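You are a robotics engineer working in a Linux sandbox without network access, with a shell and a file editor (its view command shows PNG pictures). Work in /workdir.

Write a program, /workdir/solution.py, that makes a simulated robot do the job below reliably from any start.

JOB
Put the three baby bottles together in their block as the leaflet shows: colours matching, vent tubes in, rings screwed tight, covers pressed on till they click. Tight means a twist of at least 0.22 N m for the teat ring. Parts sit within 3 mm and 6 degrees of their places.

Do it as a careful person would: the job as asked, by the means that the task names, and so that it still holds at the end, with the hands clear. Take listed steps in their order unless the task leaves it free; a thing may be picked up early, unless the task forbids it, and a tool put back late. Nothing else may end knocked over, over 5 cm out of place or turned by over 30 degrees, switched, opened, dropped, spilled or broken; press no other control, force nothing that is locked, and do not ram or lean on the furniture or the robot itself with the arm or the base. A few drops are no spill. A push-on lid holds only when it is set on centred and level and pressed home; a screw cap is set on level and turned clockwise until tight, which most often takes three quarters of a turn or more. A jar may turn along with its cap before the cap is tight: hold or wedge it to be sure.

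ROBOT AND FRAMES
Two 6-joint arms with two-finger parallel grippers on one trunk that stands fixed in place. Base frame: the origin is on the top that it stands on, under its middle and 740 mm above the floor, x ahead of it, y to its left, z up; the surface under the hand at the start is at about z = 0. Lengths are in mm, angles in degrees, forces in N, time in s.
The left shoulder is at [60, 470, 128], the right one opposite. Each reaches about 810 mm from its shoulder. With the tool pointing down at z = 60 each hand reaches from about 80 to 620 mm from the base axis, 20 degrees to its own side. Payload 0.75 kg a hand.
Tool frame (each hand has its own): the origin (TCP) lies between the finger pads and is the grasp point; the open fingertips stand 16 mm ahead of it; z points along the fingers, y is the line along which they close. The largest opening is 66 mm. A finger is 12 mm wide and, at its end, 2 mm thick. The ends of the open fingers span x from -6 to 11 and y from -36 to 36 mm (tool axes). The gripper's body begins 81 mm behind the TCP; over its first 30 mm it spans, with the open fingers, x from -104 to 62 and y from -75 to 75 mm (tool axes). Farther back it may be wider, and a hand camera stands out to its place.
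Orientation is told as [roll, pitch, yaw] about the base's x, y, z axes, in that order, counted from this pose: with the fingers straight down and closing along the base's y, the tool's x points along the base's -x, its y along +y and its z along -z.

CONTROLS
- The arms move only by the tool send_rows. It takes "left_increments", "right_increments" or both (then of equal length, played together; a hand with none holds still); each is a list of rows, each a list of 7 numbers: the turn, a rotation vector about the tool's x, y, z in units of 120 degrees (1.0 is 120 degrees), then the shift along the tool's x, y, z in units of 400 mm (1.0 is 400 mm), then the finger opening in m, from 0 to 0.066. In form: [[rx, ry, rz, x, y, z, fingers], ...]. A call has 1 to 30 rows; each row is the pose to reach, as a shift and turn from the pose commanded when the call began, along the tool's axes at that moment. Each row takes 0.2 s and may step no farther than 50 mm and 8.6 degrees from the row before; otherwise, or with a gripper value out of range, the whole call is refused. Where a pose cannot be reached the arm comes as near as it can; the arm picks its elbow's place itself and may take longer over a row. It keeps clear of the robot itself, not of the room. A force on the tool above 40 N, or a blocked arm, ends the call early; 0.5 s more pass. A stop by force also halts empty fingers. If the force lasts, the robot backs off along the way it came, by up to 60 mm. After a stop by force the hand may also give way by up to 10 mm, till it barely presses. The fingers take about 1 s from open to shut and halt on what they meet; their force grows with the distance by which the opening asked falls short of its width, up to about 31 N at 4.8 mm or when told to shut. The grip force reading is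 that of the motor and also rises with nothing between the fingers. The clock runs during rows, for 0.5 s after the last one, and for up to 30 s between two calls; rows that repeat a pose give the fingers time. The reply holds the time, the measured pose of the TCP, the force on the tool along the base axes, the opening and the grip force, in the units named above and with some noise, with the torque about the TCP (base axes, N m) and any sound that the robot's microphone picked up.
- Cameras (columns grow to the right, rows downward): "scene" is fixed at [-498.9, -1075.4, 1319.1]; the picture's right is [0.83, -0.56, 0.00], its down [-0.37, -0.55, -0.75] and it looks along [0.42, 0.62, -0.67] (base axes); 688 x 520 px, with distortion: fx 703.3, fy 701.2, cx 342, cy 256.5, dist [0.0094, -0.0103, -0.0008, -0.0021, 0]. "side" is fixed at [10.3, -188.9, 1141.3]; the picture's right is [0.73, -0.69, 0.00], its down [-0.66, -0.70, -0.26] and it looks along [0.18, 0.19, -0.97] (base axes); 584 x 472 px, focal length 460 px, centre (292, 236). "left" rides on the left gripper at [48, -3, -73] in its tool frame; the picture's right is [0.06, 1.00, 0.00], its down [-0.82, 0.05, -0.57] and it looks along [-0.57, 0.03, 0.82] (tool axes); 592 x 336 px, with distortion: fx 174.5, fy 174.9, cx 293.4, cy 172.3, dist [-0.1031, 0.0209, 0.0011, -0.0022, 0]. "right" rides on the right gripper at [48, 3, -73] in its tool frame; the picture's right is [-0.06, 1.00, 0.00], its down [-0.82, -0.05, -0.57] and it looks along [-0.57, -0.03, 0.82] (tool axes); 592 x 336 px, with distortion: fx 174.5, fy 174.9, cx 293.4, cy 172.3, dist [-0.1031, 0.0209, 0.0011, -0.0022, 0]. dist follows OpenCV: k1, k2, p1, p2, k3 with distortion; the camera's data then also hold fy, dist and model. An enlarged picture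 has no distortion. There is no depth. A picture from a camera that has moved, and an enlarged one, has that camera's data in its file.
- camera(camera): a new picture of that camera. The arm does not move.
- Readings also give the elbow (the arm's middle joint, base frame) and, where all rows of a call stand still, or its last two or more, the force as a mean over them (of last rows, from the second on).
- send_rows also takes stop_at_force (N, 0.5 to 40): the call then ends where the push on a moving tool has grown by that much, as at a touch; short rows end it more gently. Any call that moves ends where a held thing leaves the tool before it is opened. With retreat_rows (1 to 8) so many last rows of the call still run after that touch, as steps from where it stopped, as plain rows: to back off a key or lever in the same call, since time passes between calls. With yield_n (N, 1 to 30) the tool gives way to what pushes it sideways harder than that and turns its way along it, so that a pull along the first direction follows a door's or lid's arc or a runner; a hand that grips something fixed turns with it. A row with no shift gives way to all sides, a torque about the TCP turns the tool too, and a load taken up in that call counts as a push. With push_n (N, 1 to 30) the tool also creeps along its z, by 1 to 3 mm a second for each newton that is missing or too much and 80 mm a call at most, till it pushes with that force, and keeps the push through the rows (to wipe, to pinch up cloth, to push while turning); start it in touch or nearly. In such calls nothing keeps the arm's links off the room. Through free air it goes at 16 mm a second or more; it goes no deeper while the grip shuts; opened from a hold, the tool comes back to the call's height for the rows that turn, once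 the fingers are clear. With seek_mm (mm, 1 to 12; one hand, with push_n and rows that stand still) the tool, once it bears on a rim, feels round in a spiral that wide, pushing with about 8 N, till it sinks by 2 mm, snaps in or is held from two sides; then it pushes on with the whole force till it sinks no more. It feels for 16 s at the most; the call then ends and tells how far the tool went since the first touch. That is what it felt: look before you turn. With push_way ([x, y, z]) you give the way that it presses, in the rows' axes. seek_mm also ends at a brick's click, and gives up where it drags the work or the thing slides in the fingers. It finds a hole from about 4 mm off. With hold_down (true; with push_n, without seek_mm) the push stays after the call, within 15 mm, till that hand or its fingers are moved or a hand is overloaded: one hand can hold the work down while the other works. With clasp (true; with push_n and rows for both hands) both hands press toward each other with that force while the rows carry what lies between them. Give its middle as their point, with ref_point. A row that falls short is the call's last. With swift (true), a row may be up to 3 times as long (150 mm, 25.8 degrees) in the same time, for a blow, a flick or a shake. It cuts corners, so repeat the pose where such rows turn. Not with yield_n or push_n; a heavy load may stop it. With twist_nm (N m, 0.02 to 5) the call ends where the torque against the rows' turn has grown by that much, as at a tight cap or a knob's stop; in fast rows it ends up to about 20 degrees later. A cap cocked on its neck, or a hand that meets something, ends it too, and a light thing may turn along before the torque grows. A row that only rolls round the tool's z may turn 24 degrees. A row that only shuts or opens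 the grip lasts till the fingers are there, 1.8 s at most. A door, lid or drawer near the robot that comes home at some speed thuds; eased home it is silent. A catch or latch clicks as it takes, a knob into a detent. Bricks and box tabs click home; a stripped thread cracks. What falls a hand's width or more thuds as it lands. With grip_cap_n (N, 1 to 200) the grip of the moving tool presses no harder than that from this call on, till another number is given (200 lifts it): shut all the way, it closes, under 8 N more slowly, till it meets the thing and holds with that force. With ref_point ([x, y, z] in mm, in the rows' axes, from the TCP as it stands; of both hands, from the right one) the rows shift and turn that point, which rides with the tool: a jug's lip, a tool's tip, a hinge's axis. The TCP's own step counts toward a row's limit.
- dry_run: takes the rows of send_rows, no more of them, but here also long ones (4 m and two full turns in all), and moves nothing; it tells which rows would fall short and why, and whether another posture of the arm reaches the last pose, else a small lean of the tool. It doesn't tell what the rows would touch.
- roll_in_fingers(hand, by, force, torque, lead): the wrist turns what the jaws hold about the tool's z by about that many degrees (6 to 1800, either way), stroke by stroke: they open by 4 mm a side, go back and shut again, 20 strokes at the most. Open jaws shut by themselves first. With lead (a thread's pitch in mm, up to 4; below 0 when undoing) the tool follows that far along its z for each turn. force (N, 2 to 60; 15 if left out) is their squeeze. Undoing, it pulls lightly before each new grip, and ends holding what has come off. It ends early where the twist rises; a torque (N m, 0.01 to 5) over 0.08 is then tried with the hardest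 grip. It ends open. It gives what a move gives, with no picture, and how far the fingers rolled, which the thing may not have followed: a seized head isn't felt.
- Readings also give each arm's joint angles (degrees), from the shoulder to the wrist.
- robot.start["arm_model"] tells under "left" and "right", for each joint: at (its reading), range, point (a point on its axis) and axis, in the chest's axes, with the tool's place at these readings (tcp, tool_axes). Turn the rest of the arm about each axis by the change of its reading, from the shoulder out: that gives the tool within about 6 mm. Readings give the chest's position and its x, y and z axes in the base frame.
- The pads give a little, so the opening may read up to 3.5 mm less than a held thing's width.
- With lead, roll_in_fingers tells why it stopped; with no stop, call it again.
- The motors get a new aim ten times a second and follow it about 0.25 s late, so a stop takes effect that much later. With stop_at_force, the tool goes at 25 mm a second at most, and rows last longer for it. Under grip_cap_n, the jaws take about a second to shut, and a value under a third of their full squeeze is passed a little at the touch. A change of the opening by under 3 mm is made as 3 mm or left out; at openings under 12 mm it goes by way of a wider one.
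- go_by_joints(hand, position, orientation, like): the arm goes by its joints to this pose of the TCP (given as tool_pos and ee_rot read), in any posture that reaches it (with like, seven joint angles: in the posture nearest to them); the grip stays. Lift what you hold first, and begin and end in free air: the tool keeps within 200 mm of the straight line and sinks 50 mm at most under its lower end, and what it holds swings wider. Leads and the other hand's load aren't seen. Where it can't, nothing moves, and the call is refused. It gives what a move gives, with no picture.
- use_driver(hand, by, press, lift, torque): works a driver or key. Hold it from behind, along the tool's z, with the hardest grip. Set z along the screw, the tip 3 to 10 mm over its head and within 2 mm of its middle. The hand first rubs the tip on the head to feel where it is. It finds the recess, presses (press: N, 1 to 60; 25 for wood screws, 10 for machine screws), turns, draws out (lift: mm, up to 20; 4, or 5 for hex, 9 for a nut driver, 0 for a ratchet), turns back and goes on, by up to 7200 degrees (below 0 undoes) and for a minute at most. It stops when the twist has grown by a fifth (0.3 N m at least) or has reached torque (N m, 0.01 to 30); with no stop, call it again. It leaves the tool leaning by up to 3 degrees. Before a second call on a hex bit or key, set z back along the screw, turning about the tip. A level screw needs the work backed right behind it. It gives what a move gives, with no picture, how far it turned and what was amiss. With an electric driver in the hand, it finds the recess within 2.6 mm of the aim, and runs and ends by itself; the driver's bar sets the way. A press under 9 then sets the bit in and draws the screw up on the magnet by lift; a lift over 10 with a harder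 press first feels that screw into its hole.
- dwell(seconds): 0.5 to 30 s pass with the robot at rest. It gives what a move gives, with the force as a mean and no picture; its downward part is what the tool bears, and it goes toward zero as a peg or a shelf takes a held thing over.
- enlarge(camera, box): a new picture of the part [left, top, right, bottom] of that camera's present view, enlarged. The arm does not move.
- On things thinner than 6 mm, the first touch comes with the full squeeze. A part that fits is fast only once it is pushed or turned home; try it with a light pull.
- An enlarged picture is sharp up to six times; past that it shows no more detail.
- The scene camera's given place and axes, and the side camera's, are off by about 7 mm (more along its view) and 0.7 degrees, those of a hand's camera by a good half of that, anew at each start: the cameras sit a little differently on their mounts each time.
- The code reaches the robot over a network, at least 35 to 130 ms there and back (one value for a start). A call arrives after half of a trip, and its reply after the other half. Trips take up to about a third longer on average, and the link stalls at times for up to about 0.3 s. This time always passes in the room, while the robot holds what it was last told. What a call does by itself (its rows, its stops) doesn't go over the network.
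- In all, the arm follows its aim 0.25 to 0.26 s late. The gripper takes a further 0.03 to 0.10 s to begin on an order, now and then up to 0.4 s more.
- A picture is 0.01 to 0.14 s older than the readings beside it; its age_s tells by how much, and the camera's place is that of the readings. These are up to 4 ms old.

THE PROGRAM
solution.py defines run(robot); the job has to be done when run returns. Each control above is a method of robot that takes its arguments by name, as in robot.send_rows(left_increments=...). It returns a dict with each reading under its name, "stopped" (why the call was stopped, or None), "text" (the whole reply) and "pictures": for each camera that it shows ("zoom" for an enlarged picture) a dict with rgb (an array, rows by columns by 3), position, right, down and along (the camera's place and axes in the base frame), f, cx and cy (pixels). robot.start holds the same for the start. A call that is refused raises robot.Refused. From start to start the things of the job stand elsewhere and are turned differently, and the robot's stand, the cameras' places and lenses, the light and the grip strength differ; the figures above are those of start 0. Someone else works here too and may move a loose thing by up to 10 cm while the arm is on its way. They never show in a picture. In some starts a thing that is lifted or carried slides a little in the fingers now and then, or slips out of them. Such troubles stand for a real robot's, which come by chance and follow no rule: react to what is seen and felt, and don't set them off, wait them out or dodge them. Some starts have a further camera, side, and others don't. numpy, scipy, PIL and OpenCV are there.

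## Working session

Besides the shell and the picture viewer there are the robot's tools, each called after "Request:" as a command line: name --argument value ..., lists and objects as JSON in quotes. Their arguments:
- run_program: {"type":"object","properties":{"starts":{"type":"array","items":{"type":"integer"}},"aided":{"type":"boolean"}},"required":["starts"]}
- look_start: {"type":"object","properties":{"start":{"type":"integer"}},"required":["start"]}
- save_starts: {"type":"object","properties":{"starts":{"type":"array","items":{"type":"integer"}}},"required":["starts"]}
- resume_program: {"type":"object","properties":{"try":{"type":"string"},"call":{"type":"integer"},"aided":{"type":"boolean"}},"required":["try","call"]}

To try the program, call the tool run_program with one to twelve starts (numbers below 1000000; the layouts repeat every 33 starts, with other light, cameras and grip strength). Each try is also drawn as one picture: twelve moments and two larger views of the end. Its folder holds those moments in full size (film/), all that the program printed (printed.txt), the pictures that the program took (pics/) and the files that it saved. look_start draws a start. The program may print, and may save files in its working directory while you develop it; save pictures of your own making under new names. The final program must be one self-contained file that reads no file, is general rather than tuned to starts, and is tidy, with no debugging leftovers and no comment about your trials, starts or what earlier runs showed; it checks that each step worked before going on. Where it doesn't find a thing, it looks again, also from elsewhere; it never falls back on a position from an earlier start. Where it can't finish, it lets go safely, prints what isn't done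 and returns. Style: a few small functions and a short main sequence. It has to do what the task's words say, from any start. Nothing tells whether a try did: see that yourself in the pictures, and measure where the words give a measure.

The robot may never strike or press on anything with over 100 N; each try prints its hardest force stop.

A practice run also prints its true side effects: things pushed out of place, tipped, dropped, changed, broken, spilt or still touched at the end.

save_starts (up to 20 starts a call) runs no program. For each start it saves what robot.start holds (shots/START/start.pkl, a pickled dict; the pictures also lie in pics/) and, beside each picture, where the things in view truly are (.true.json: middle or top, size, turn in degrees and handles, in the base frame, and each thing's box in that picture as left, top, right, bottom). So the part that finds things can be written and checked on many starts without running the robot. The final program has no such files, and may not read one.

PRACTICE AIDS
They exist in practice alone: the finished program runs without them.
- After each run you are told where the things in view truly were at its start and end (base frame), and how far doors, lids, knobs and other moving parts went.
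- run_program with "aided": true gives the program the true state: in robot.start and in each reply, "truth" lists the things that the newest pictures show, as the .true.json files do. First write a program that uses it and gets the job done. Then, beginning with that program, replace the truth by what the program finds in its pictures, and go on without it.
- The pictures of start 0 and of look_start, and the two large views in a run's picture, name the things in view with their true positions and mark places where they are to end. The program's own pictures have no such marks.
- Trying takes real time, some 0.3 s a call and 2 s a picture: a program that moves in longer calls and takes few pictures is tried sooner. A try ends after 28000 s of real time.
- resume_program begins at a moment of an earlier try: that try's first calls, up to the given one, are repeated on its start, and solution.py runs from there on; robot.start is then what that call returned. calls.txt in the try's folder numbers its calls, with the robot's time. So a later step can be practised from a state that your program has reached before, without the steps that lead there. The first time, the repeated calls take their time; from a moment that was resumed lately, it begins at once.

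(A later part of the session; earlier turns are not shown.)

```bash
cd /workdir && ls && wc -l src/*.py && cat src/10_geom.py src/20_vision.py
```

```text
__pycache__
build.sh
dev
lg.sh
mk.sh
old021
pics
runs
shots
solution.py
src
start0
v
  281 src/10_geom.py
  325 src/20_vision.py
  146 src/30_arm.py
  178 src/40_plan.py
   88 src/45_search.py
  239 src/50_scene.py
  301 src/60_skills.py
   83 src/70_main.py
 1641 total
"""Put three vented baby bottles together in their block.

Lengths are in mm and angles in degrees. A pose is a 4 x 4 matrix. The hand cameras feed one Kalman
filter that holds the poses of all parts together with the errors of both arms.
"""
import contextlib
import functools
import itertools

import cv2
import numpy as np

DEG = np.pi / 180


# ---------------------------------------------------------------- geometry

def pose(shift=(0, 0, 0), turn=(0, 0, 0)):
    """The pose with this origin and this rotation vector."""
    T = np.eye(4)
    T[:3, :3], T[:3, 3] = cv2.Rodrigues(np.multiply(turn, DEG))[0], shift
    return T


def spin(axis, angle):
    """Turns about the x, y or z axis (0, 1, 2), for one angle or an array of them."""
    angle = np.multiply(angle, DEG)
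    T = np.zeros(angle.shape + (4, 4))
    i, j = (axis + 1) % 3, (axis + 2) % 3
    T[..., axis, axis] = T[..., 3, 3] = 1
    T[..., i, i] = T[..., j, j] = np.cos(angle)
    T[..., j, i], T[..., i, j] = np.sin(angle), -np.sin(angle)
    return T


def inv(T):
    return np.linalg.inv(T)


def norm(v):
    return np.sqrt(np.einsum('...i,...i', v, v))


def unit(v):
    return v / np.maximum(norm(v), 1e-9)[..., None]


def carry(T, points):
    """These points, given in the frame T (or in each of an array of frames), in the outer frame."""
    shift = T[:3, 3] if T.ndim == 2 else T[..., None, :3, 3]
    return np.asarray(points, float) @ np.swapaxes(T[..., :3, :3], -1, -2) + shift


def shifted(T, shift):
    """T, or an array of poses, moved by this shift or array of shifts."""
    moves = np.zeros(np.shape(shift)[:-1] + (4, 4))
    moves[..., :3, 3] = shift
    return T + moves


def rotvec(T):
    return cv2.Rodrigues(np.ascontiguousarray(T[:3, :3]))[0].ravel() / DEG


def nudged(T, step):
    """T shifted by step[:3] and turned about its own origin by step[3:], along the outer axes."""
    moved = pose(turn=step[3:]) @ T
    moved[:3, 3] = T[:3, 3] + step[:3]
    return moved


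def step_between(A, B):
    return np.r_[B[:3, 3] - A[:3, 3], rotvec(B[:3, :3] @ A[:3, :3].T)]


def lever(point):
    """Takes a small motion about the base origin to the same motion about this point."""
    x, y, z = np.multiply(point, DEG)
    M = np.eye(6)
    M[:3, 3:] = [[0, z, -y], [-z, 0, x], [y, -x, 0]]
    return M


def aligned(T, axis):
    """T turned about its origin, the shortest way, till its z lies along the axis."""
    across = np.cross(T[:3, 2], axis)
    angle = np.arctan2(norm(across), T[:3, 2] @ axis) / DEG
    return nudged(T, np.r_[0, 0, 0, unit(across) * angle])


def like(T, goal):
    """T moved to the goal's origin and turned, the shortest way, onto the goal's z axis."""
    return shifted(aligned(T, goal[:3, 2]), goal[:3, 3] - T[:3, 3])


def tilt(T):
    return np.arccos(np.clip(T[2, 2], -1, 1)) / DEG


def circle(radius, z, count=48, x=0):
    a = np.linspace(0, 2 * np.pi, count, endpoint=False)
    return np.c_[x + radius * np.cos(a), radius * np.sin(a), np.full(count, z)]


# ---------------------------------------------------------------- kinematics

UP = np.array([0., 0, 1])
DOWN = np.diag([-1., 1, -1, 1])
UPPER_ARM, FOREARM, HAND = (59.55, 0, 300), 300, 199.7
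LINKS = [(np.eye(4), 2), (np.eye(4), 1), (pose(UPPER_ARM, (0, -90, 0)), 1),
         (pose((FOREARM, 0, 0)), 0), (np.eye(4), 1), (np.eye(4), 0)]
TOOL = spin(1, -90) @ DOWN @ pose((0, 0, HAND))


def frames(q):
    """The frames of the six joints and of the tool, seen from the shoulder."""
    T, chain = np.eye(4), []
    for i, (link, axis) in enumerate(LINKS):
        T = T @ link @ spin(axis, q[..., i])
        chain.append(T)
    return chain + [T @ TOOL]


def joints_for(T):
    """The joint angles for tool poses seen from the shoulder; NaN where they are out of reach."""
    x, y, z = np.moveaxis(T[..., :3, 3] - HAND * T[..., :3, 2], -1, 0)
    upper, crook = norm(UPPER_ARM), np.arctan2(UPPER_ARM[0], UPPER_ARM[2])
    cos = (x * x + y * y + z * z - upper ** 2 - FOREARM ** 2) / (2 * upper * FOREARM)
    bend = np.arccos(np.where(np.abs(cos) < 1, cos, np.nan))
    lean = np.arctan2(np.hypot(x, y), z) - np.arctan2(FOREARM * np.sin(bend), upper + FOREARM * cos)
    q = np.array([np.arctan2(y, x), lean - crook, bend + crook]) / DEG
    M = spin(1, 90 - q[1] - q[2]) @ spin(2, -q[0]) @ T @ inv(TOOL)
    wrist = np.array([np.arctan2(M[..., 1, 0], -M[..., 2, 0]), np.arccos(np.clip(M[..., 0, 0], -1, 1)),
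                      np.arctan2(M[..., 0, 1], M[..., 0, 2])]) / DEG
    return np.moveaxis(np.concatenate([q, wrist]), 0, -1)


def joint_axes(q):
    """A point on each joint's axis and its direction, seen from the shoulder."""
    chain = frames(q)
    return (np.array([T[:3, 3] for T in chain[:6]]),
            np.array([T[:3, axis] for T, (_, axis) in zip(chain, LINKS)]))


def gravity_load(q):
    """How strongly the hand's weight turns each joint."""
    points, axes = joint_axes(q)
    return (np.cross(carry(frames(q)[6], (0, 0, -130)) - points, -UP) * axes).sum(1) / 300


# ---------------------------------------------------------------- Kalman filter

class Belief:
    """The joint uncertainty of all estimated poses."""
    SIZE = 162

    def __init__(self):
        self.cov, self.nodes, self.used = np.zeros((self.SIZE, self.SIZE)), [], 0

    def enter(self, node, count):
        self.nodes.append(node)
        self.used += count
        return np.arange(self.used - count, self.used)

    def forget(self, slot, sigma, keep=0.0):
        """Lets these unknowns drift toward the given spread; with keep=0 they start afresh."""
        self.cov[slot] *= keep
        self.cov[:, slot] *= keep
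        self.cov[slot, slot] += np.square(sigma) * (1 - keep ** 2)

    def loosen(self, slot, sigma):
        self.cov[slot, slot] += np.square(sigma)

    def spread(self, node, viewer=None):
        """The covariance of a node's pose, as seen from the viewer or else from the base."""
        rows = node.rows(viewer)
        return rows @ self.cov @ rows.T

    def surprise(self, node, viewer, seen, root):
        """By how many standard deviations a sighting differs from what is believed."""
        rows, miss = root @ node.rows(viewer), root @ step_between(node.pose(), viewer.pose() @ seen)
        return np.sqrt(miss @ inv(rows @ self.cov @ rows.T + np.eye(6)) @ miss)

    def observe(self, node, viewer, seen, root):
        """Takes in that the viewer saw the node at the pose `seen`; root' root is the information."""
        total = np.zeros(self.SIZE)
        for _ in range(3):
            rows = root @ node.rows(viewer)
            miss = root @ step_between(node.pose(), viewer.pose() @ seen) + rows @ total
            shared = self.cov @ rows.T
            gain = shared @ inv(rows @ shared + np.eye(6))
            step = gain @ miss - total
            total += step
            for each in self.nodes:
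                each.nudge(step[each.slot])
        self.cov -= gain @ shared.T
        self.cov = (self.cov + self.cov.T) / 2


class Node:
    """An estimated pose that rides on a parent node, or on the base if it has none."""

    def __init__(self, belief, parent, local, sigma):
        self.belief, self.slot = belief, belief.enter(self, len(sigma))
        self.attach(parent, local, sigma)

    def attach(self, parent, local, sigma):
        self.parent, self.local = parent, local
        self.belief.forget(self.slot, sigma)

    def outer(self):
        return self.parent.pose() if self.parent else np.eye(4)

    def pose(self):
        return self.outer() @ self.local

    def place(self):
        return self.pose()[:3, 3]

    def nudge(self, step):
        self.local = nudged(self.local, step)

    def own_motions(self):
        return lever(-self.place()) @ np.kron(np.eye(2), self.outer()[:3, :3])

    def motions(self):
        """How each unknown moves this node, about the base origin."""
        J = self.parent.motions() if self.parent else np.zeros((6, Belief.SIZE))
        J[:, self.slot] = self.own_motions()
        return J

    def rows(self, viewer):
        return lever(self.place()) @ (self.motions() - (viewer.motions() if viewer else 0))


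class Thing(Node):
    """Something that the cameras look for.

    Its credit grows with each sighting; at 0 its place is unknown. Its play is how a bump can move it.
    A part belongs on a seat, which is a pose in the frame of its holder.
    """

    def __init__(self, belief, kind, colour, parent=None, sigma=np.zeros(6)):
        super().__init__(belief, parent, np.eye(4), sigma)
        self.kind, self.colour = kind, colour
        self.credit, self.seen_from, self.play = 0, np.zeros(3), np.zeros(6)
        self.seen = self.handled = self.fitted = False
        self.holder, self.seat, self.turned = None, None, 0

    def known(self):
        return self.credit > 0 and (not isinstance(self.parent, Thing) or self.parent.known())

    def rides_on(self, other):
        return isinstance(self.parent, Thing) and (self.parent is other or self.parent.rides_on(other))


class Linkage(Node):
    """An arm's joints, each with an unknown offset and an unknown sag under its load."""

    def __init__(self, belief, shoulder):
        super().__init__(belief, shoulder, np.eye(4), [.8, .8, .8, 1.8, 1.8, 2, 0, .4, .6, .5, .5, 0])
        self.errors = np.zeros(12)

    def read(self, q, tool):
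        self.q, self.load = q, gravity_load(q)
        self.rest = inv(frames(q)[6]) @ tool
        self.nudge(0)

    def error(self, load):
        return self.errors[:6] + self.errors[6:] * load

    def nudge(self, step):
        self.errors += step
        self.true_q = self.q + self.error(self.load)
        self.local = frames(self.true_q)[6] @ self.rest

    def own_motions(self):
        points, axes = joint_axes(self.true_q)
        points, axes = carry(self.outer(), points), axes @ self.outer()[:3, :3].T
        J = np.c_[np.cross(points, axes) * DEG, axes].T
        return np.c_[J, J * self.load]


# ---------------------------------------------------------------- what the parts look like

POCKETS = (-95, 0, 95)

# Colour classes: hue, its tolerance, least saturation.
HUES = dict(green=(112, 35, .25), purple=(275, 35, .22), orange=(22, 16, .45), wood=(27, 16, .42),
            blue=(205, 25, .18), cream=(40, 22, .12))
COLOURS = ('green', 'orange', 'purple')

# Things made of boxes: the pose of each box's underside, its half length, half width and height.
BOXES = dict(block=[(pose(), 145, 45, 30)], leaflet=[(pose(turn=(-27, 0, 0)), 210, 2, 297)],
             stand=[(pose(), 100, 35, 5), (pose((0, 0, 79)), 100, 20, 5),
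                    (pose((98, 0, 0)), 2, 20, 80), (pose((-98, 0, 0)), 2, 20, 80)])
# Round parts, as (radius, height) profiles: pieces whose silhouettes show, each with the colour inside.
SILHOUETTES = dict(
    bottle=[('own', [(27.2, 30), (27.2, 78)])],
    tube=[('own', [(3.8, 1), (3.8, 70)]), ('own', [(17.7, 70.5), (17.7, 73.2)]),
          ('own', [(6.7, 73), (6.7, 83.7), (5.7, 84.7)])],
    ring=[('own', [(24.7, 0), (24.7, 12)]), ('own', [(21.8, 12), (21.8, 18)]),
          ('cream', [(5, 46.7), (6, 49), (3, 52.7)])],
    cover=[('own', [(23.9, 0), (24.1, 28), (20.9, 39.8), (11.4, 48.1), (2, 48.5)])])
# Circles that show as edges: colour outside, radius, height.
RIMS = dict(bottle=[('own', 27.2, 78), ('any', 18.5, 112), ('any', 15.7, 112)], ring=[('own', 16.6, 18)])
# Opaque cylinders: radius, bottom, top.
OPAQUE = dict(bottle=[(27, 30, 78)], tube=[(4, 0, 70), (18, 70.5, 73), (7, 73, 85)],
              ring=[(24.5, 0, 12), (21.7, 12, 18), (16.5, 18, 26), (13, 26, 33), (8, 33, 39), (5, 39, 52)],
              cover=[(24, 0, 32), (19.5, 32, 42), (10, 42, 47.5)])
HAZY = dict(OPAQUE, bottle=[(31, 0, 30), (28, 30, 95), (18.5, 95, 112)])
# One finger in the tool frame, y counted from its pad: edges with their outward side, and its shadow.
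FINGER_EDGES = [((8.1, 1.9, 15.9), (14.2, 14.7, -14), (1, .3, .3), 14),
                ((8.1, -.1, 15.9), (-1.7, -.1, 15.9), (0, -1, .3), 4),
                ((-1.7, -.1, 15.9), (-23.45, 5.9, -45), (-.3, -1, 0), 16)]
FINGER_SHADOW = [(9, 1.5, 17), (15.5, 14, -14), (17.5, 15, -18), (17.5, 90, -18), (-20, 90, -60),
                 (-38, 8, -70), (-23.45, 5, -45), (-1.7, -.7, 17), (9, -.7, 17)]


def corners(half_x, half_y, height):
    return np.array([(x, y, z) for x in (-half_x, half_x) for y in (-half_y, half_y) for z in (0, height)], float)


def silhouette(points, eye):
    along = unit(points.mean(0) - eye)
    right = unit(np.cross(along, (.1, .9, .3)))
    flat = (points - eye) @ np.array([right, np.cross(along, right)]).T / ((points - eye) @ along)[:, None]
    return points[cv2.convexHull(np.float32(flat * 1000), returnPoints=False)[:, 0]]


def along_loop(loop, eye, count):
    """Evenly spaced points on a closed line, and the directions that lead out of it as the eye sees it."""
    closed = np.vstack([loop, loop[:1]])
    way = np.r_[0, np.cumsum(norm(np.diff(closed, axis=0)))]
    at = (np.arange(count) + .5) / count * way[-1] + np.array([[0], [.3], [-.3]])
    points, ahead, behind = np.stack([np.interp(at, way, c, period=way[-1]) for c in closed.T], -1)
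    out = unit(np.cross(ahead - behind, points - eye))
    return points, out * np.sign(((points - loop.mean(0)) * out).sum(1))[:, None]


def finger_outline(gap, eye):
    pieces = []
    for mirror in np.array([(1, 1, 1), (1, -1, 1)]):
        for start, end, side, count in FINGER_EDGES:
            points = (np.linspace(start, end, count + 2)[1:-1] + (0, gap / 2, 0)) * mirror
            out = unit(np.cross(points[1] - points[0], points - eye))
            pieces.append(('finger', points, out * np.sign(out @ (side * mirror))[:, None]))
    return pieces


def outline(thing, eye):
    """The edges that a thing shows to an eye, in its own frame: (colour class, points, outward directions)."""
    if thing.kind == 'fingers':
        return finger_outline(thing.gap, eye)
    hulls = [('own', carry(T, corners(*size))) for T, *size in BOXES.get(thing.kind, [])[:2]]
    hulls += [(colour, np.vstack([circle(r, z) for r, z in profile]))
              for colour, profile in SILHOUETTES.get(thing.kind, [])]
    pieces = []
    for colour, hull in hulls:
        loop = silhouette(hull, eye)
        size = np.ptp(loop, axis=0).max()
        points, out = along_loop(loop, eye, 14 if size < 25 else 40 if size < 250 else 120)
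        inside = blocks_view(thing.kind, np.eye(4), 2 * (points + 1.5 * out) - eye, eye, OPAQUE)
        pieces += [(colour, points[~inside], out[~inside]), ('faint', points[inside], out[inside])]
    for colour, radius, z in RIMS.get(thing.kind, []):
        points, out = along_loop(circle(radius, z), eye, 24)
        pieces.append((colour, points, -out))
    if thing.kind == 'block':
        pieces += [('hole', *along_loop(circle(29, 30, x=x), eye, 24)) for x in POCKETS]
    if thing.kind == 'bottle':
        for i, (colour, points, out) in enumerate(pieces[:3]):
            side = (np.abs(points[:, 2] - 54) < 23) & (unit(eye - points)[:, 2] < .9)
            near = side | (points[:, :2] @ eye[:2] > 660 + 2 * norm(eye))
            pieces[i] = colour, points[near], out[near]
    return [(thing.colour if colour == 'own' else colour, points, out) for colour, points, out in pieces]


def blocks_view(kind, T, points, eye, solids=HAZY):
    """Which of these points a thing of this kind at this pose hides from the eye."""
    start, way = carry(inv(T), points), (eye - points) @ T[:3, :3] + 1e-9
    hidden = np.zeros(len(points), bool)
    for box, *size in BOXES.get(kind, []):
        low, high = corners(*size)[[0, -1]] + [[1], [-1]]
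        a, b = ((end - carry(inv(box), start)) / (way @ box[:3, :3]) for end in (low, high))
        hidden |= np.maximum(np.minimum(a, b).max(1), 0) < np.minimum(np.maximum(a, b).min(1), 1)
    closest = -(start[:, :2] * way[:, :2]).sum(1) / (way[:, :2] ** 2).sum(1)
    for radius, bottom, top in solids.get(kind, []):
        a, b = (bottom + .5 - start[:, 2]) / way[:, 2], (top - .5 - start[:, 2]) / way[:, 2]
        a, b = np.maximum(np.minimum(a, b), 0), np.minimum(np.maximum(a, b), 1)
        hidden |= (a < b) & (norm(start[:, :2] + np.clip(closest, a, b)[:, None] * way[:, :2]) < radius - 1)
    return hidden


# ---------------------------------------------------------------- pictures

def camera_pose(picture):
    u, _, v = np.linalg.svd(np.transpose([picture['right'], picture['down'], picture['along']]))
    T = pose(picture['position'])
    T[:3, :3] = u @ v
    return T


def white_balance(rgb):
    """The gains that make the commonest near-neutral colour grey."""
    pixels = rgb[::4, ::4].reshape(-1, 3) + 1.
    pixels = pixels[(pixels.mean(1) > 60) & (pixels.max(1) < 245)]
    cast, tint = np.zeros(2), np.log(pixels[:, [0, 2]] / pixels[:, [1]])
    for width in (.25, .15, .1, .06, .06):
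        weight = np.exp(-(norm(tint - cast) / width) ** 2 / 2)
        cast = weight @ tint / max(weight.sum(), 1e-9)
    return np.float32(np.exp([-cast[0], 0, -cast[1]]))


def ramp(value, low, high):
    return np.clip((value - low) / (high - low), 0, 1)


class View:
    """A picture, with the lens and the estimated pose of its camera."""

    def __init__(self, picture, camera, gains):
        self.camera, self.maps = camera, {}
        self.focal = np.array([picture['f'], picture.get('fy', picture['f'])])
        self.centre = np.array([picture['cx'], picture['cy']]) - .5
        self.dist = picture.get('dist', np.zeros(5))
        self.image = cv2.GaussianBlur(picture['rgb'] * gains, (0, 0), .7)
        self.hsv = cv2.split(cv2.cvtColor(self.image, cv2.COLOR_RGB2HSV))
        self.open = np.pad(np.ones(np.subtract(self.image.shape[:2], 8), np.float32), 4)
        self.update()

    def update(self):
        self.T = self.camera.pose()
        self.eye = self.T[:3, 3]

    def lens(self, flat):
        (x, y), (k1, k2, p1, p2, k3) = np.moveaxis(flat, -1, 0), self.dist
        r = x * x + y * y
        scale = 1 + r * (k1 + r * (k2 + r * k3))
        bent = x * scale + 2 * p1 * x * y + p2 * (r + 2 * x * x), y * scale + p1 * (r + 2 * y * y) + 2 * p2 * x * y
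        return np.stack(bent, -1) * self.focal + self.centre

    def project(self, points):
        seen = (points - self.eye) @ self.T[:3, :3]
        return self.lens(seen[..., :2] / np.maximum(seen[..., 2:], norm(seen[..., :2])[..., None] / 3 + 1e-6))

    def on_level(self, pixels, z):
        """The points at height z that these pixels show."""
        flat = np.zeros(np.shape(pixels))
        for _ in range(15):
            flat += (pixels - self.lens(flat)) / self.focal
        rays = np.c_[flat, np.ones(len(flat))] @ self.T[:3, :3].T
        return self.eye + rays * (z - self.eye[2]) / np.minimum(rays[:, 2:], -1e-3)

    def cover_fingers(self, tool, gap):
        shadow = np.add(FINGER_SHADOW, (0, gap / 2, 0))
        shadow = np.linspace(shadow, np.roll(shadow, -1, 0), 8, axis=1).reshape(-1, 3)
        for mirror in (1, -1):
            cv2.fillPoly(self.open, [np.int32(self.project(carry(tool, shadow * (1, mirror, 1))))], 0)
        self.open = cv2.erode(self.open, np.ones((5, 5)))

    def share(self, colour):
        """How far each pixel belongs to a colour class, from 0 to 1."""
        if colour not in self.maps:
            hue, saturation, value = self.hsv
            if colour == 'white':
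                self.maps[colour] = ramp(saturation, .27, .19) * ramp(value, 30, 50)
            else:
                middle, width, least = HUES[colour]
                self.maps[colour] = (ramp(np.abs(hue - middle), 1.25 * width, .75 * width)
                                     * ramp(saturation, .4 * least, 1.4 * least) * ramp(saturation * value, 6, 14))
        return self.maps[colour]

    def pale(self):
        """Which pixels are brighter than the table round them."""
        value = self.hsv[2]
        weight = self.open * self.share('white') + 1e-3
        blur = lambda a: cv2.blur(a, (int(self.focal[0] / 2),) * 2)
        return value > 1.06 * blur(value * weight) / blur(weight)


def sample(image, pixels):
    """The image's values at an array of pixels; 0 outside it."""
    flat = np.float32(pixels).reshape(-1, 2)
    grid = np.pad(flat, ((0, 512 - len(flat) % 512), (0, 0))).reshape(-1, 512, 2)
    values = cv2.remap(image, grid, None, cv2.INTER_LINEAR).reshape((-1,) + image.shape[2:])
    return values[:len(flat)].reshape(pixels.shape[:-1] + image.shape[2:])


# ---------------------------------------------------------------- fitting outlines to edges

SCATTER = np.random.default_rng(0).normal(size=(700, 6))


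class Edges:
    """The visible outline of a thing at a trial pose, and the picture's edges across it."""

    def __init__(self, view, thing, T, others, reach):
        pieces = outline(thing, carry(inv(T), view.eye))
        points, out = carry(T, np.vstack([p[1] for p in pieces])), np.vstack([p[2] for p in pieces]) @ T[:3, :3].T
        piece = np.repeat(np.arange(len(pieces)), [len(p[1]) for p in pieces])
        shown = ~blocks_view(thing.kind, T, points, view.eye, OPAQUE)
        whole = shown.sum()
        for kind, other in others:
            shown &= ~blocks_view(kind, other, points, view.eye)
        shown &= sample(view.open, view.project(points)) > .9
        points, out, self.piece = points[shown], out[shown], piece[shown]
        self.count, self.shown = len(points), len(points) / whole
        if self.count < 8:
            return
        self.pixels = view.project(points)
        slope = (view.project(points[:, None] + .1 * np.eye(3)) - self.pixels[:, None]) / .1
        tangent = unit(np.einsum('ni,nij->nj', np.cross(out, points - view.eye), slope))
        self.normal = tangent[:, ::-1] * (1, -1)
        self.normal *= np.sign(np.einsum('ni,nij,nj->n', out, slope, self.normal))[:, None]
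        pull = np.einsum('nij,nj->ni', slope, self.normal)
        self.rows = np.c_[pull, np.cross(points - T[:3, 3], pull) * DEG]
        self.scale = np.median(norm(pull))
        self.reach = int(reach(self.rows))
        self.scan(view, tangent, np.array([p[0] for p in pieces])[self.piece], thing.credit >= SURE)

    def scan(self, view, tangent, colours, familiar):
        """Scores every pixel on each normal as the edge that is looked for."""
        line = self.pixels[:, None] + np.arange(-self.reach - 3, self.reach + 4)[:, None] * self.normal[:, None]
        rgb = sum(sample(view.image, line + k * tangent[:, None]) for k in (-1, 0, 1)) / 3
        change = (rgb[:, 3:-1] - rgb[:, 1:-3]) / 2
        strength, brighter = norm(change) / 3 ** .5, change.mean(2)[:, 1:-1] > 0
        before, here, after = strength[:, :-2], strength[:, 1:-1], strength[:, 2:]
        inner, outer = (lambda a: (a[:, :-6] + a[:, 1:-5]) / 2), (lambda a: (a[:, 6:] + a[:, 5:-1]) / 2)
        self.counted = colours != 'faint'
        fits = np.ones(here.shape) * np.where(self.counted, 1, .5)[:, None]
        for colour in set(colours) - {'any', 'faint'}:
            k = colours == colour
            if colour == 'finger':
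                dark, light = inner(rgb[k].max(2)), outer(rgb[k].max(2))
                fits[k] = brighter[k] * ramp(dark, 100, 80) * ramp((light + 5) / (dark + 5), 1.3, 2.3)
                continue
            classes = ('wood', *COLOURS) if colour in ('wood', 'hole') else [colour]
            share = np.max([sample(view.share(each), line[k]) for each in classes], 0)
            drop = ramp(inner(share) - outer(share), .05, .3)
            beyond = {'hole': brighter[k] * outer(share), 'white': np.maximum(1 - (.15 if familiar else .6) * brighter[k], drop)}
            fits[k] = ramp(inner(share), .1, .4) * beyond.get(colour, np.maximum(drop, .3))
        self.offsets = np.arange(-self.reach, self.reach + 1) + (before - after) / np.minimum(
            2 * (before - 2 * here + after), -1e-6)
        self.score = fits * ((here >= after) & (here > before)) * ramp(np.sqrt(here), 1, 3.5) * (
            outer(rgb.max(2)) > 30)

    def search(self, spread):
        """The step, among many drawn from this spread, that brings the outline onto the most edges."""
        root, best = np.linalg.cholesky(spread), np.zeros(6)
        for width, blur in ((1.4, 3), (.5, 1.8), (.2, 1.1)):
            gaps = np.arange(self.score.shape[1])[:, None] - np.arange(self.score.shape[1])
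            field = np.pad((self.score[:, None] * np.exp(-(gaps / blur) ** 2 / 2)).max(2), ((0, 0), (1, 1)))
            trials = best + width * SCATTER
            at = np.clip(np.rint(trials @ (self.rows @ root).T).astype(int) + self.reach + 1, 0, field.shape[1] - 1)
            best = trials[np.argmax(field[np.arange(self.count), at].sum(1) - .3 * (trials ** 2).sum(1))]
        return root @ best

    def refine(self, step, prior, so_far):
        """Robust least squares from this step on; leaves the information and the share of edges met."""
        slack = .45 + .12 * self.scale
        bias = np.c_[np.eye(self.piece.max() + 1)[self.piece] * (.25 + .2 * self.scale),
                     self.normal * (.12 + .1 * self.scale)]
        rows, fitted = np.c_[self.rows, bias], np.r_[step, np.zeros(bias.shape[1])]
        stiff, start = np.eye(len(fitted)), np.r_[so_far, np.zeros(bias.shape[1])]
        stiff[:6, :6] = prior
        for width in slack * np.array([3, 2.2, 1.6, 1.6]):
            miss = self.offsets - (rows @ fitted)[:, None]
            vote = self.score * np.exp(-(miss / width) ** 2 / 2)
            pick = np.arange(self.count), vote.argmax(1)
            weight = np.sqrt(self.score[pick]) * np.exp(-(miss[pick] / width) ** 2 / 2)
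            info = rows.T @ (rows * weight[:, None]) / slack ** 2
            pull = rows.T @ (weight * np.where(weight > 0, self.offsets[pick], 0)) / slack ** 2
            fitted = np.linalg.solve(info + stiff, pull - stiff @ start)
        self.weight, self.left = weight, self.offsets[pick] - self.rows @ fitted[:6]
        shed = np.c_[np.eye(6), -info[:6, 6:] @ inv(info[6:, 6:] + stiff[6:, 6:])]
        self.info, self.pull = shed @ info[:, :6], shed @ pull
        return fitted[:6]


class Fit:
    """A thing's pose as one picture shows it, looked for within a spread round a guess."""

    def __init__(self, view, thing, guess, spread, others):
        spread = spread + np.diag([.2, .2, .2, .1, .1, .1]) ** 2
        wide = lambda rows: np.clip(3.5 * np.sqrt(((rows @ spread) * rows).sum(1).max()) + 3, 4, 30)
        self.guess, self.T, self.met, self.share = guess, guess, 0, 0
        for reach in (wide, lambda rows: 5, lambda rows: 4):
            self.edges = edges = Edges(view, thing, self.T, others, reach)
            self.shown = edges.shown
            if edges.count < 8:
                return
            step = edges.search(spread) if reach is wide else np.zeros(6)
            step = edges.refine(step, inv(spread), step_between(guess, self.T))
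            before, self.T = self.T, nudged(self.T, step)
        self.met = edges.weight[edges.counted].sum()
        self.share = self.met / max(edges.counted.sum(), 1)
        off = step_between(guess, self.T)
        self.stretch = np.sqrt(off @ inv(spread) @ off)
        values, vectors = np.linalg.eigh(edges.info)
        self.root = .6 * (vectors * np.sqrt(np.maximum(values, 0))).T
        weak = inv(spread) * .01
        self.seen = inv(view.T) @ nudged(before, np.linalg.solve(edges.info + weak, edges.pull + weak @ step))

    def worth(self, thing):
        """How much this fit can be trusted to tell where the camera is."""
        return (self.share - CONVINCING[thing.kind] + .15) * self.met * self.edges.scale if self.met else -99
```

```bash
cd /workdir && cat src/30_arm.py src/40_plan.py
```

```text
# ---------------------------------------------------------------- arms

OPEN = 66
JOINT_SIGNS = dict(left=np.array([-1, 1, 1, -1, 1, -1]), right=np.ones(6))
SAG = np.array([0, -.6, -.65, 0, -1.3, 0])
GIVE = np.array([1.33, .216, .23, .73, 1.54, 5.5])
QUIVER = np.array([.4, .9, -.8, .4, .5, .5])
WOBBLE = np.array([.5, .5, .5, .12, .12, .12])


class Trouble(Exception):
    """A step did not work."""


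def euler_pose(position, angles):
    roll, pitch, yaw = angles
    return pose(position) @ spin(2, yaw) @ spin(1, pitch) @ spin(0, roll) @ DOWN


class Arm:
    """One arm: its readings, the estimate of where its tool and camera truly are, and its motions."""

    def __init__(self, robot, belief, side):
        self.robot, self.belief, self.side = robot, belief, side
        self.origin = pose(np.add(robot.start['arm_model'][side]['point'][1], robot.start['chest position']))
        self.shoulder = Node(belief, None, self.origin, [4, 3, 3, .3, .3, 0])
        self.linkage = Linkage(belief, self.shoulder)
        self.tool = Node(belief, self.linkage, np.eye(4), WOBBLE)
        self.q = None
        self.take(robot.start)
        self.mount = inv(self.read) @ camera_pose(robot.start['pictures'][side])
        self.camera = Node(belief, self.tool, self.mount, [3, 3, 4.5, .35, .35, .45])
        self.fingers = Thing(belief, 'fingers', None, self.tool, [.15, .15, .15, .05, .05, .05])
        self.gains = white_balance(robot.start['pictures'][side]['rgb'])
        self.opening, self.held, self.parked, self.heard = OPEN, None, False, ''
        self.rest()

    def take(self, reply):
        """Takes in the readings of a reply."""
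        side = self.side
        self.gap, self.force = reply[side + '_finger_gap'], norm(np.array(reply[side + '_wrist_force']))
        q = np.delete(reply[side + '_joint angles'], 2) * JOINT_SIGNS[side]
        if self.q is not None:
            keep = np.exp(-norm(q - self.q) / 40)
            self.belief.forget(self.tool.slot, WOBBLE, keep)
            self.tool.local = nudged(np.eye(4), keep * step_between(np.eye(4), self.tool.local))
        read = euler_pose(reply[side + '_tool_pos'], reply[side + '_ee_rot'])
        finer = joints_for(inv(self.origin) @ read)
        self.q = finer if np.abs(finer - q).max() < .5 else q
        self.stand_at(read)

    def stand_at(self, read):
        self.read = read
        self.linkage.read(self.q, inv(self.origin) @ read)

    def joints(self, T):
        """The joint readings at which the tool truly has these poses."""
        q = joints_for(inv(self.shoulder.local) @ T @ inv(self.tool.local))
        return q - self.linkage.error(self.linkage.load)

    def send(self, aims, **options):
        """Runs through these commanded joint angles, one row each. Tells why the arm stopped early, if it did."""
        for first in range(0, len(aims), 30):
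            part = np.array(aims[first:first + 30])
            steps = inv(frames(self.aim)[6]) @ frames(part)[6]
            rows = np.array([[*rotvec(T) / 120, *T[:3, 3] / 400, self.opening / 1000] for T in steps])
            try:
                reply = self.robot.send_rows(**{self.side + '_increments': rows.tolist()}, **options)
            except self.robot.Refused as refusal:
                raise Trouble('a move was refused: %s' % refusal)
            self.aim = part[-1]
            self.take(reply)
            self.heard += ' '.join(line for line in reply['text'].split('\n') if line.startswith('heard'))
            if reply['stopped']:
                self.rest()
                return reply['stopped']

    def rest(self):
        """Takes the commanded pose to be the one that holds the arm where it is."""
        self.aim = self.q + SAG * gravity_load(self.q)

    def follow(self, path):
        """Moves through these joint readings. A fading quiver keeps the joints from sticking short of the end."""
        if not np.isfinite(path).all():
            raise Trouble('a pose is out of reach')
        aims = [self.aim]
        for q in path:
            goal = q + SAG * gravity_load(q)
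            tools = frames(np.linspace(aims[-1], goal, 9))[6]
            pace = max(norm(step_between(a, b).reshape(2, 3) / [[30], [5.5]]).max() for a, b in zip(tools, tools[1:]))
            aims += list(np.linspace(aims[-1], goal, int(8 * pace) + 2)[1:])
        aims = aims[1:] + aims[-1:] * 7
        to_come = np.arange(len(aims))[::-1, None]
        stopped = self.send(aims + QUIVER * np.minimum(to_come / 8, 1) * (-1) ** to_come)
        if stopped:
            raise Trouble('the %s arm stopped: %s' % (self.side, stopped))

    def fly(self, path):
        """Follows a path that ends in free air, where the arm shows what its commands truly come to."""
        self.follow(path)
        if self.force > 14:
            raise Trouble('the %s arm has met something' % self.side)
        self.rest()

    def line(self, T):
        """The joint readings along a straight line to this true pose of the tool."""
        now = self.tool.pose()
        step = step_between(now, T)
        count = int(max(norm(step[:3]) / 16, norm(step[3:]) / 5)) + 1
        return self.joints(np.array([nudged(now, step * (i + 1) / count) for i in range(count)]))

    def miss(self, T, point=(0, 0, 0)):
        """How far a point of the tool frame is from where this pose would have it."""
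        return carry(self.tool.pose(), point) - carry(T, point)

    def glide(self, T):
        self.fly(self.line(T))

    def home_in(self, T, point, within):
        """Glides toward a pose till a point of the tool is this near to its place."""
        for _ in range(3):
            if norm(self.miss(T, point) * (1, 1, .4)) > within:
                self.glide(T)

    def press(self, force, path=None, **options):
        """Presses down with this force, where the arm stands or all along a path of joint angles."""
        def aim(q):
            points, axes = joint_axes(q)
            torques = (np.cross(frames(q)[6][:3, 3] - points, -force / 1000 * UP) * axes).sum(1)
            return q + SAG * gravity_load(q) + GIVE * torques

        aims = np.linspace(self.aim, aim(self.q), 4)[1:] if path is None else [aim(q) for q in path]
        return self.send(aims, **options)

    def open_to(self, opening):
        self.opening = opening
        for _ in range(4):
            self.send([self.aim])
            if abs(self.gap - opening) < 3:
                break

    def shut(self, squeeze):
        self.opening = 0
        self.send([self.aim], grip_cap_n=squeeze)


# ---------------------------------------------------------------- keeping clear

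# Round bodies, as cylinders: radius, bottom, top.
BODIES = dict(bottle=[(27, 0, 95), (19, 95, 112)], tube=[(4, 0, 70), (18, 70.5, 73), (7, 73, 85)],
              ring=[(25, 0, 12), (22, 12, 18), (15, 18, 33), (6, 33, 50)], cover=[(25, 0, 49)],
              mast=[(48, 0, 45), (34, 45, 800)], shoulder=[(100, -128, -119), (60, -119, 40)])
# Balls that fill the hand: x, y, z in the tool frame and the radius. A finger's y counts from its pad.
FINGER_BALLS = np.array([(.5, 1.5, 13, 3), (6, 1.5, 13, 3), (-1.5, 3.5, 3, 5), (6.5, 3.5, 3, 5), (-4, 6, -10, 8),
                         (6, 6, -10, 8), (-10, 11, -30, 14), (9, 11, -30, 14), (-14, 8, -58, 18), (9, 8, -58, 18)])
HAND_BALLS = np.array([(0, 0, -190, 42), (0, 0, -140, 40), (0, 0, -96, 32), (-50, 0, -105, 24), (50, 0, -82, 18),
                       (0, 52, -96, 28), (0, -52, -96, 28), (-92, 0, -110, 35)])
LOWEST, HIGHEST = np.array([(-150, -95, 18, -125, 14, -170), (150, 67, 160, 125, 121, 170)])
CLUTTER_X, CLUTTER_Z = 635, 165


def distance(kind, T, points):
    """How far these points lie outside a thing of this kind at this pose."""
    local = lambda frame: frame[:3, :3].T @ (points - frame[:3, 3]).T
    beyond = [np.abs(local(T @ box @ pose(z / 2 * UP))) - [[x], [y], [z / 2]] for box, x, y, z in BOXES.get(kind, [])]
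    if kind in BODIES:
        x, y, z = local(T)
        off_axis = np.sqrt(x * x + y * y)
        beyond = [np.array([off_axis - radius, np.maximum(low - z, z - top)]) for radius, low, top in BODIES[kind]]
    return np.min([norm(np.maximum(d, 0).T) + np.minimum(d.max(0), 0) for d in beyond], 0)


@functools.cache
def extent(kind):
    """The corners of boxes that enclose a thing."""
    boxes = BOXES.get(kind) or [(pose(low * UP), radius, radius, top - low) for radius, low, top in BODIES[kind]]
    return np.vstack([carry(box, corners(*size)) for box, *size in boxes])


def surface(kind):
    """Points spread over a round part."""
    return np.vstack([circle(radius, z, 8 if radius > 10 else 2) for radius, low, top in BODIES[kind]
                      for z in np.linspace(low, top, int(top - low) // 24 + 2)])


def room_for(points, obstacles, horizon=70):
    """How far each point is from the nearest obstacle. What may stand at the far edge only counts a little."""
    flat = points.reshape(-1, 3)
    x, y, z = flat.T.copy()
    far = np.maximum(CLUTTER_X - x, z - CLUTTER_Z)
    room = np.maximum(far, 6 + far / 25)
    for kind, T in obstacles:
        box = carry(T, extent(kind))
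        low, high = box.min(0) - horizon, box.max(0) + horizon
        near = np.flatnonzero((x > low[0]) & (x < high[0]) & (y > low[1]) & (y < high[1]) & (z < high[2]))
        if len(near):
            room[near] = np.minimum(room[near], distance(kind, T, flat[near]))
    return room.reshape(points.shape[:-1])


def clearance(arm, q, obstacles, opening, load=None):
    """For an array of joint angles: the arm's least distance to anything, and its least height."""
    chain = [arm.shoulder.local @ T for T in frames(q + arm.linkage.error(arm.linkage.load))]
    finger = FINGER_BALLS + (0, opening / 2, 0, 0)
    balls = np.vstack([HAND_BALLS, finger, finger * (1, -1, 1, 1)])
    if load:
        balls = np.vstack([balls, np.pad(carry(load.local, surface(load.kind)), ((0, 0), (0, 1)))])
    hand = carry(chain[6], balls[:, :3])
    links = np.concatenate([carry(chain[1], [(0, 0, z) for z in (120, 180, 240, 300)]),
                            carry(chain[2], [(x, 0, 0) for x in (0, 50, 100, 150, 200)])], -2)
    points, radii = np.concatenate([hand, links], -2), np.r_[balls[:, 3], np.full(9, 36)]
    own = norm(hand[..., 4:8, None, :] - links[..., None, :, :]) - balls[4:8, 3:] - 20
    return (np.minimum((room_for(points, obstacles) - radii).min(-1), own.min((-1, -2))),
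            (points[..., 2] - radii).min(-1))


def strain(q):
    """How awkward these joint angles are; infinite beyond the joints' ranges."""
    cost = ((q[..., 3] / 70) ** 2 + (q[..., 5] / 200) ** 2 + (np.maximum(42 - q[..., 2], 0) / 14) ** 2
            + (np.maximum(40 - q[..., 4], 0) / 16) ** 2)
    return np.where(((q > LOWEST) & (q < HIGHEST)).all(-1), cost, np.inf)


def crowding(room, wanted=14):
    """What it costs to have only this much room; infinite at a touch."""
    return np.where(room > 1, 8 * (np.maximum(wanted - room, 0) / wanted) ** 2, np.inf)


def sweep_cost(arm, tools, obstacles, opening):
    """The cost of each sequence (first axis) of tool poses."""
    q = arm.joints(tools)
    cost = strain(q).max(0) + np.where(np.abs(np.diff(q, axis=0)).sum(0).max(-1) < 90, 0, np.inf)
    fine = np.isfinite(cost)
    if fine.any():
        room, height = clearance(arm, q[:, fine], obstacles, opening)
        cost[fine] += crowding(room.min(0)) + crowding(height.min(0) + .5, 3)
    return cost


def route(arm, goal, obstacles, ceiling):
    """Joint angles on the way to a tool pose: up, across above the ceiling, and down."""
    def stops(T):
        inward = unit((arm.origin - T)[:3, 3] * (1, 1, 0))
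        moves = [dz * UP + dr * inward for dz in (0, 45, 90, 140, 200, 270) for dr in (0, 50, 130, -60) if dz or not dr]
        q = arm.joints(shifted(T, moves))
        return q[np.isfinite(strain(q))]

    def leg(start, end, over):
        q = np.linspace(*np.broadcast_arrays(start, end), 14 if over else 7)
        room, height = clearance(arm, q, obstacles, arm.gap, arm.held)
        travel = np.diff(frames(q)[6][..., :3, 3], axis=0)
        low = np.maximum(ceiling - height, 0).mean(0) * np.maximum(norm(travel[..., :2]).sum(0) - 25, 0)
        tight = (np.maximum(25 - room, 0) ** 2).mean(0) + 300 * np.maximum(2 - room, 0).max(0)
        return norm(travel).sum(0) + 3 * tight + low / 4 + 300 * np.maximum(-height, 0).max(0), room.min(0)

    end = arm.joints(goal)
    if not np.isfinite(end).all():
        raise Trouble('a pose is out of reach')
    ups, downs = np.vstack([arm.q, stops(arm.tool.pose())]), np.vstack([end, stops(goal)])
    costs = leg(arm.q, ups, False)[0][:, None] + leg(downs, end, False)[0]
    across, room = leg(ups[:, None], downs, True)
    i, j = np.unravel_index(np.argmin(costs + across), costs.shape)
    if room[i, j] < min(0, leg(arm.q, arm.q, False)[1] - 2):
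        raise Trouble('there is no free way')
    return [ups[i], downs[j], end]


# ---------------------------------------------------------------- choosing grasps and vantage points

TURNS = spin(2, np.arange(0, 360, 10))
PINCH, FINGERTIP, HOVER = np.array([2.5, 0, 10]), 15.9, 60


def vantage(arm, point, heading, height, obstacles):
    """The cost and pose of a tool that points at a spot from this height, best from near this heading."""
    lean = np.array([0, 12, 24, 36, 48])
    back = shifted(np.eye(4), -np.outer(height / np.cos(lean * DEG), UP))
    tools = pose(point) @ spin(2, heading) @ TURNS @ (spin(1, -lean) @ DOWN @ back)[:, None]
    off = np.abs((np.arange(0, 360, 10) + 180) % 360 - 180)
    cost = sweep_cost(arm, np.array([tools, shifted(tools, -15 * UP)]), obstacles, OPEN)
    cost += (off / 25) ** 2 + ((lean[:, None] - 18) / 18) ** 2
    best = np.unravel_index(np.argmin(cost), cost.shape)
    return cost[best], tools[best]


def grip(tips, lean, pinch=PINCH):
    """The tool's pose in a part's frame, leaning by this much, with its fingertips at this height of the part."""
    height = tips + (FINGERTIP - pinch[2]) * np.cos(lean * DEG) + 5 * abs(np.sin(lean * DEG)) * (abs(lean) < 70)
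    return pose(height * UP) @ spin(1, lean) @ DOWN @ pose(np.negative(pinch))


def visits(arm, T, grips, lift, opening, obstacles):
    """Costs and tool poses for every grip and every turn about a part at T.

    The empty hand comes and goes along its fingers, the full hand by the shift `lift`.
    """
    upward = T[2, :2]
    tools = T @ spin(2, np.arctan2(upward[1], upward[0]) / DEG) @ TURNS @ grips[:, None]
    sweep = [shifted(tools, -back * tools[..., :3, 2]) for back in (HOVER, HOVER / 2, 12)]
    sweep += [shifted(tools, part * lift) for part in (0, .5, 1)]
    askew = 12 * tools[..., 2, 1] ** 2 + (np.arccos(np.clip(-tools[..., 2, 2], -1, 1)) / DEG / 35) ** 2
    blind = (np.maximum(grips[:, 2:3, 0] - .34, 0) / .33) ** 2
    return sweep_cost(arm, np.array(sweep), obstacles, opening) + askew + blind, tools


def way_out(kind, T, obstacles):
    """The steepest direction in which a loose part can be taken away."""
    ways = unit(np.vstack([UP, circle(1, 1, 12), circle(1, .25, 12)]))
    swept = carry(T, surface(kind)) + ways[:, None, None] * np.arange(10, 80, 7)[:, None, None]
    return ways[np.argmax(np.minimum(room_for(swept, obstacles).min((1, 2)), 4) + 2 * ways[:, 2])]


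def free_spots(obstacles, count):
    """Roomy places on the table before the robot, well apart."""
    spots = np.mgrid[110:460:20, -360:361:20, 25:26].reshape(3, -1).T.astype(float)
    room = np.minimum(room_for(spots, obstacles, 90), 90)
    merit = np.where(room > 50, room - np.abs(spots[:, 1]) / 6, -np.inf)
    for _ in range(count):
        if np.isfinite(merit.max()):
            spot = spots[np.argmax(merit)]
            merit[norm(spots - spot) < 70] = -np.inf
            yield spot * (1, 1, 0)
```

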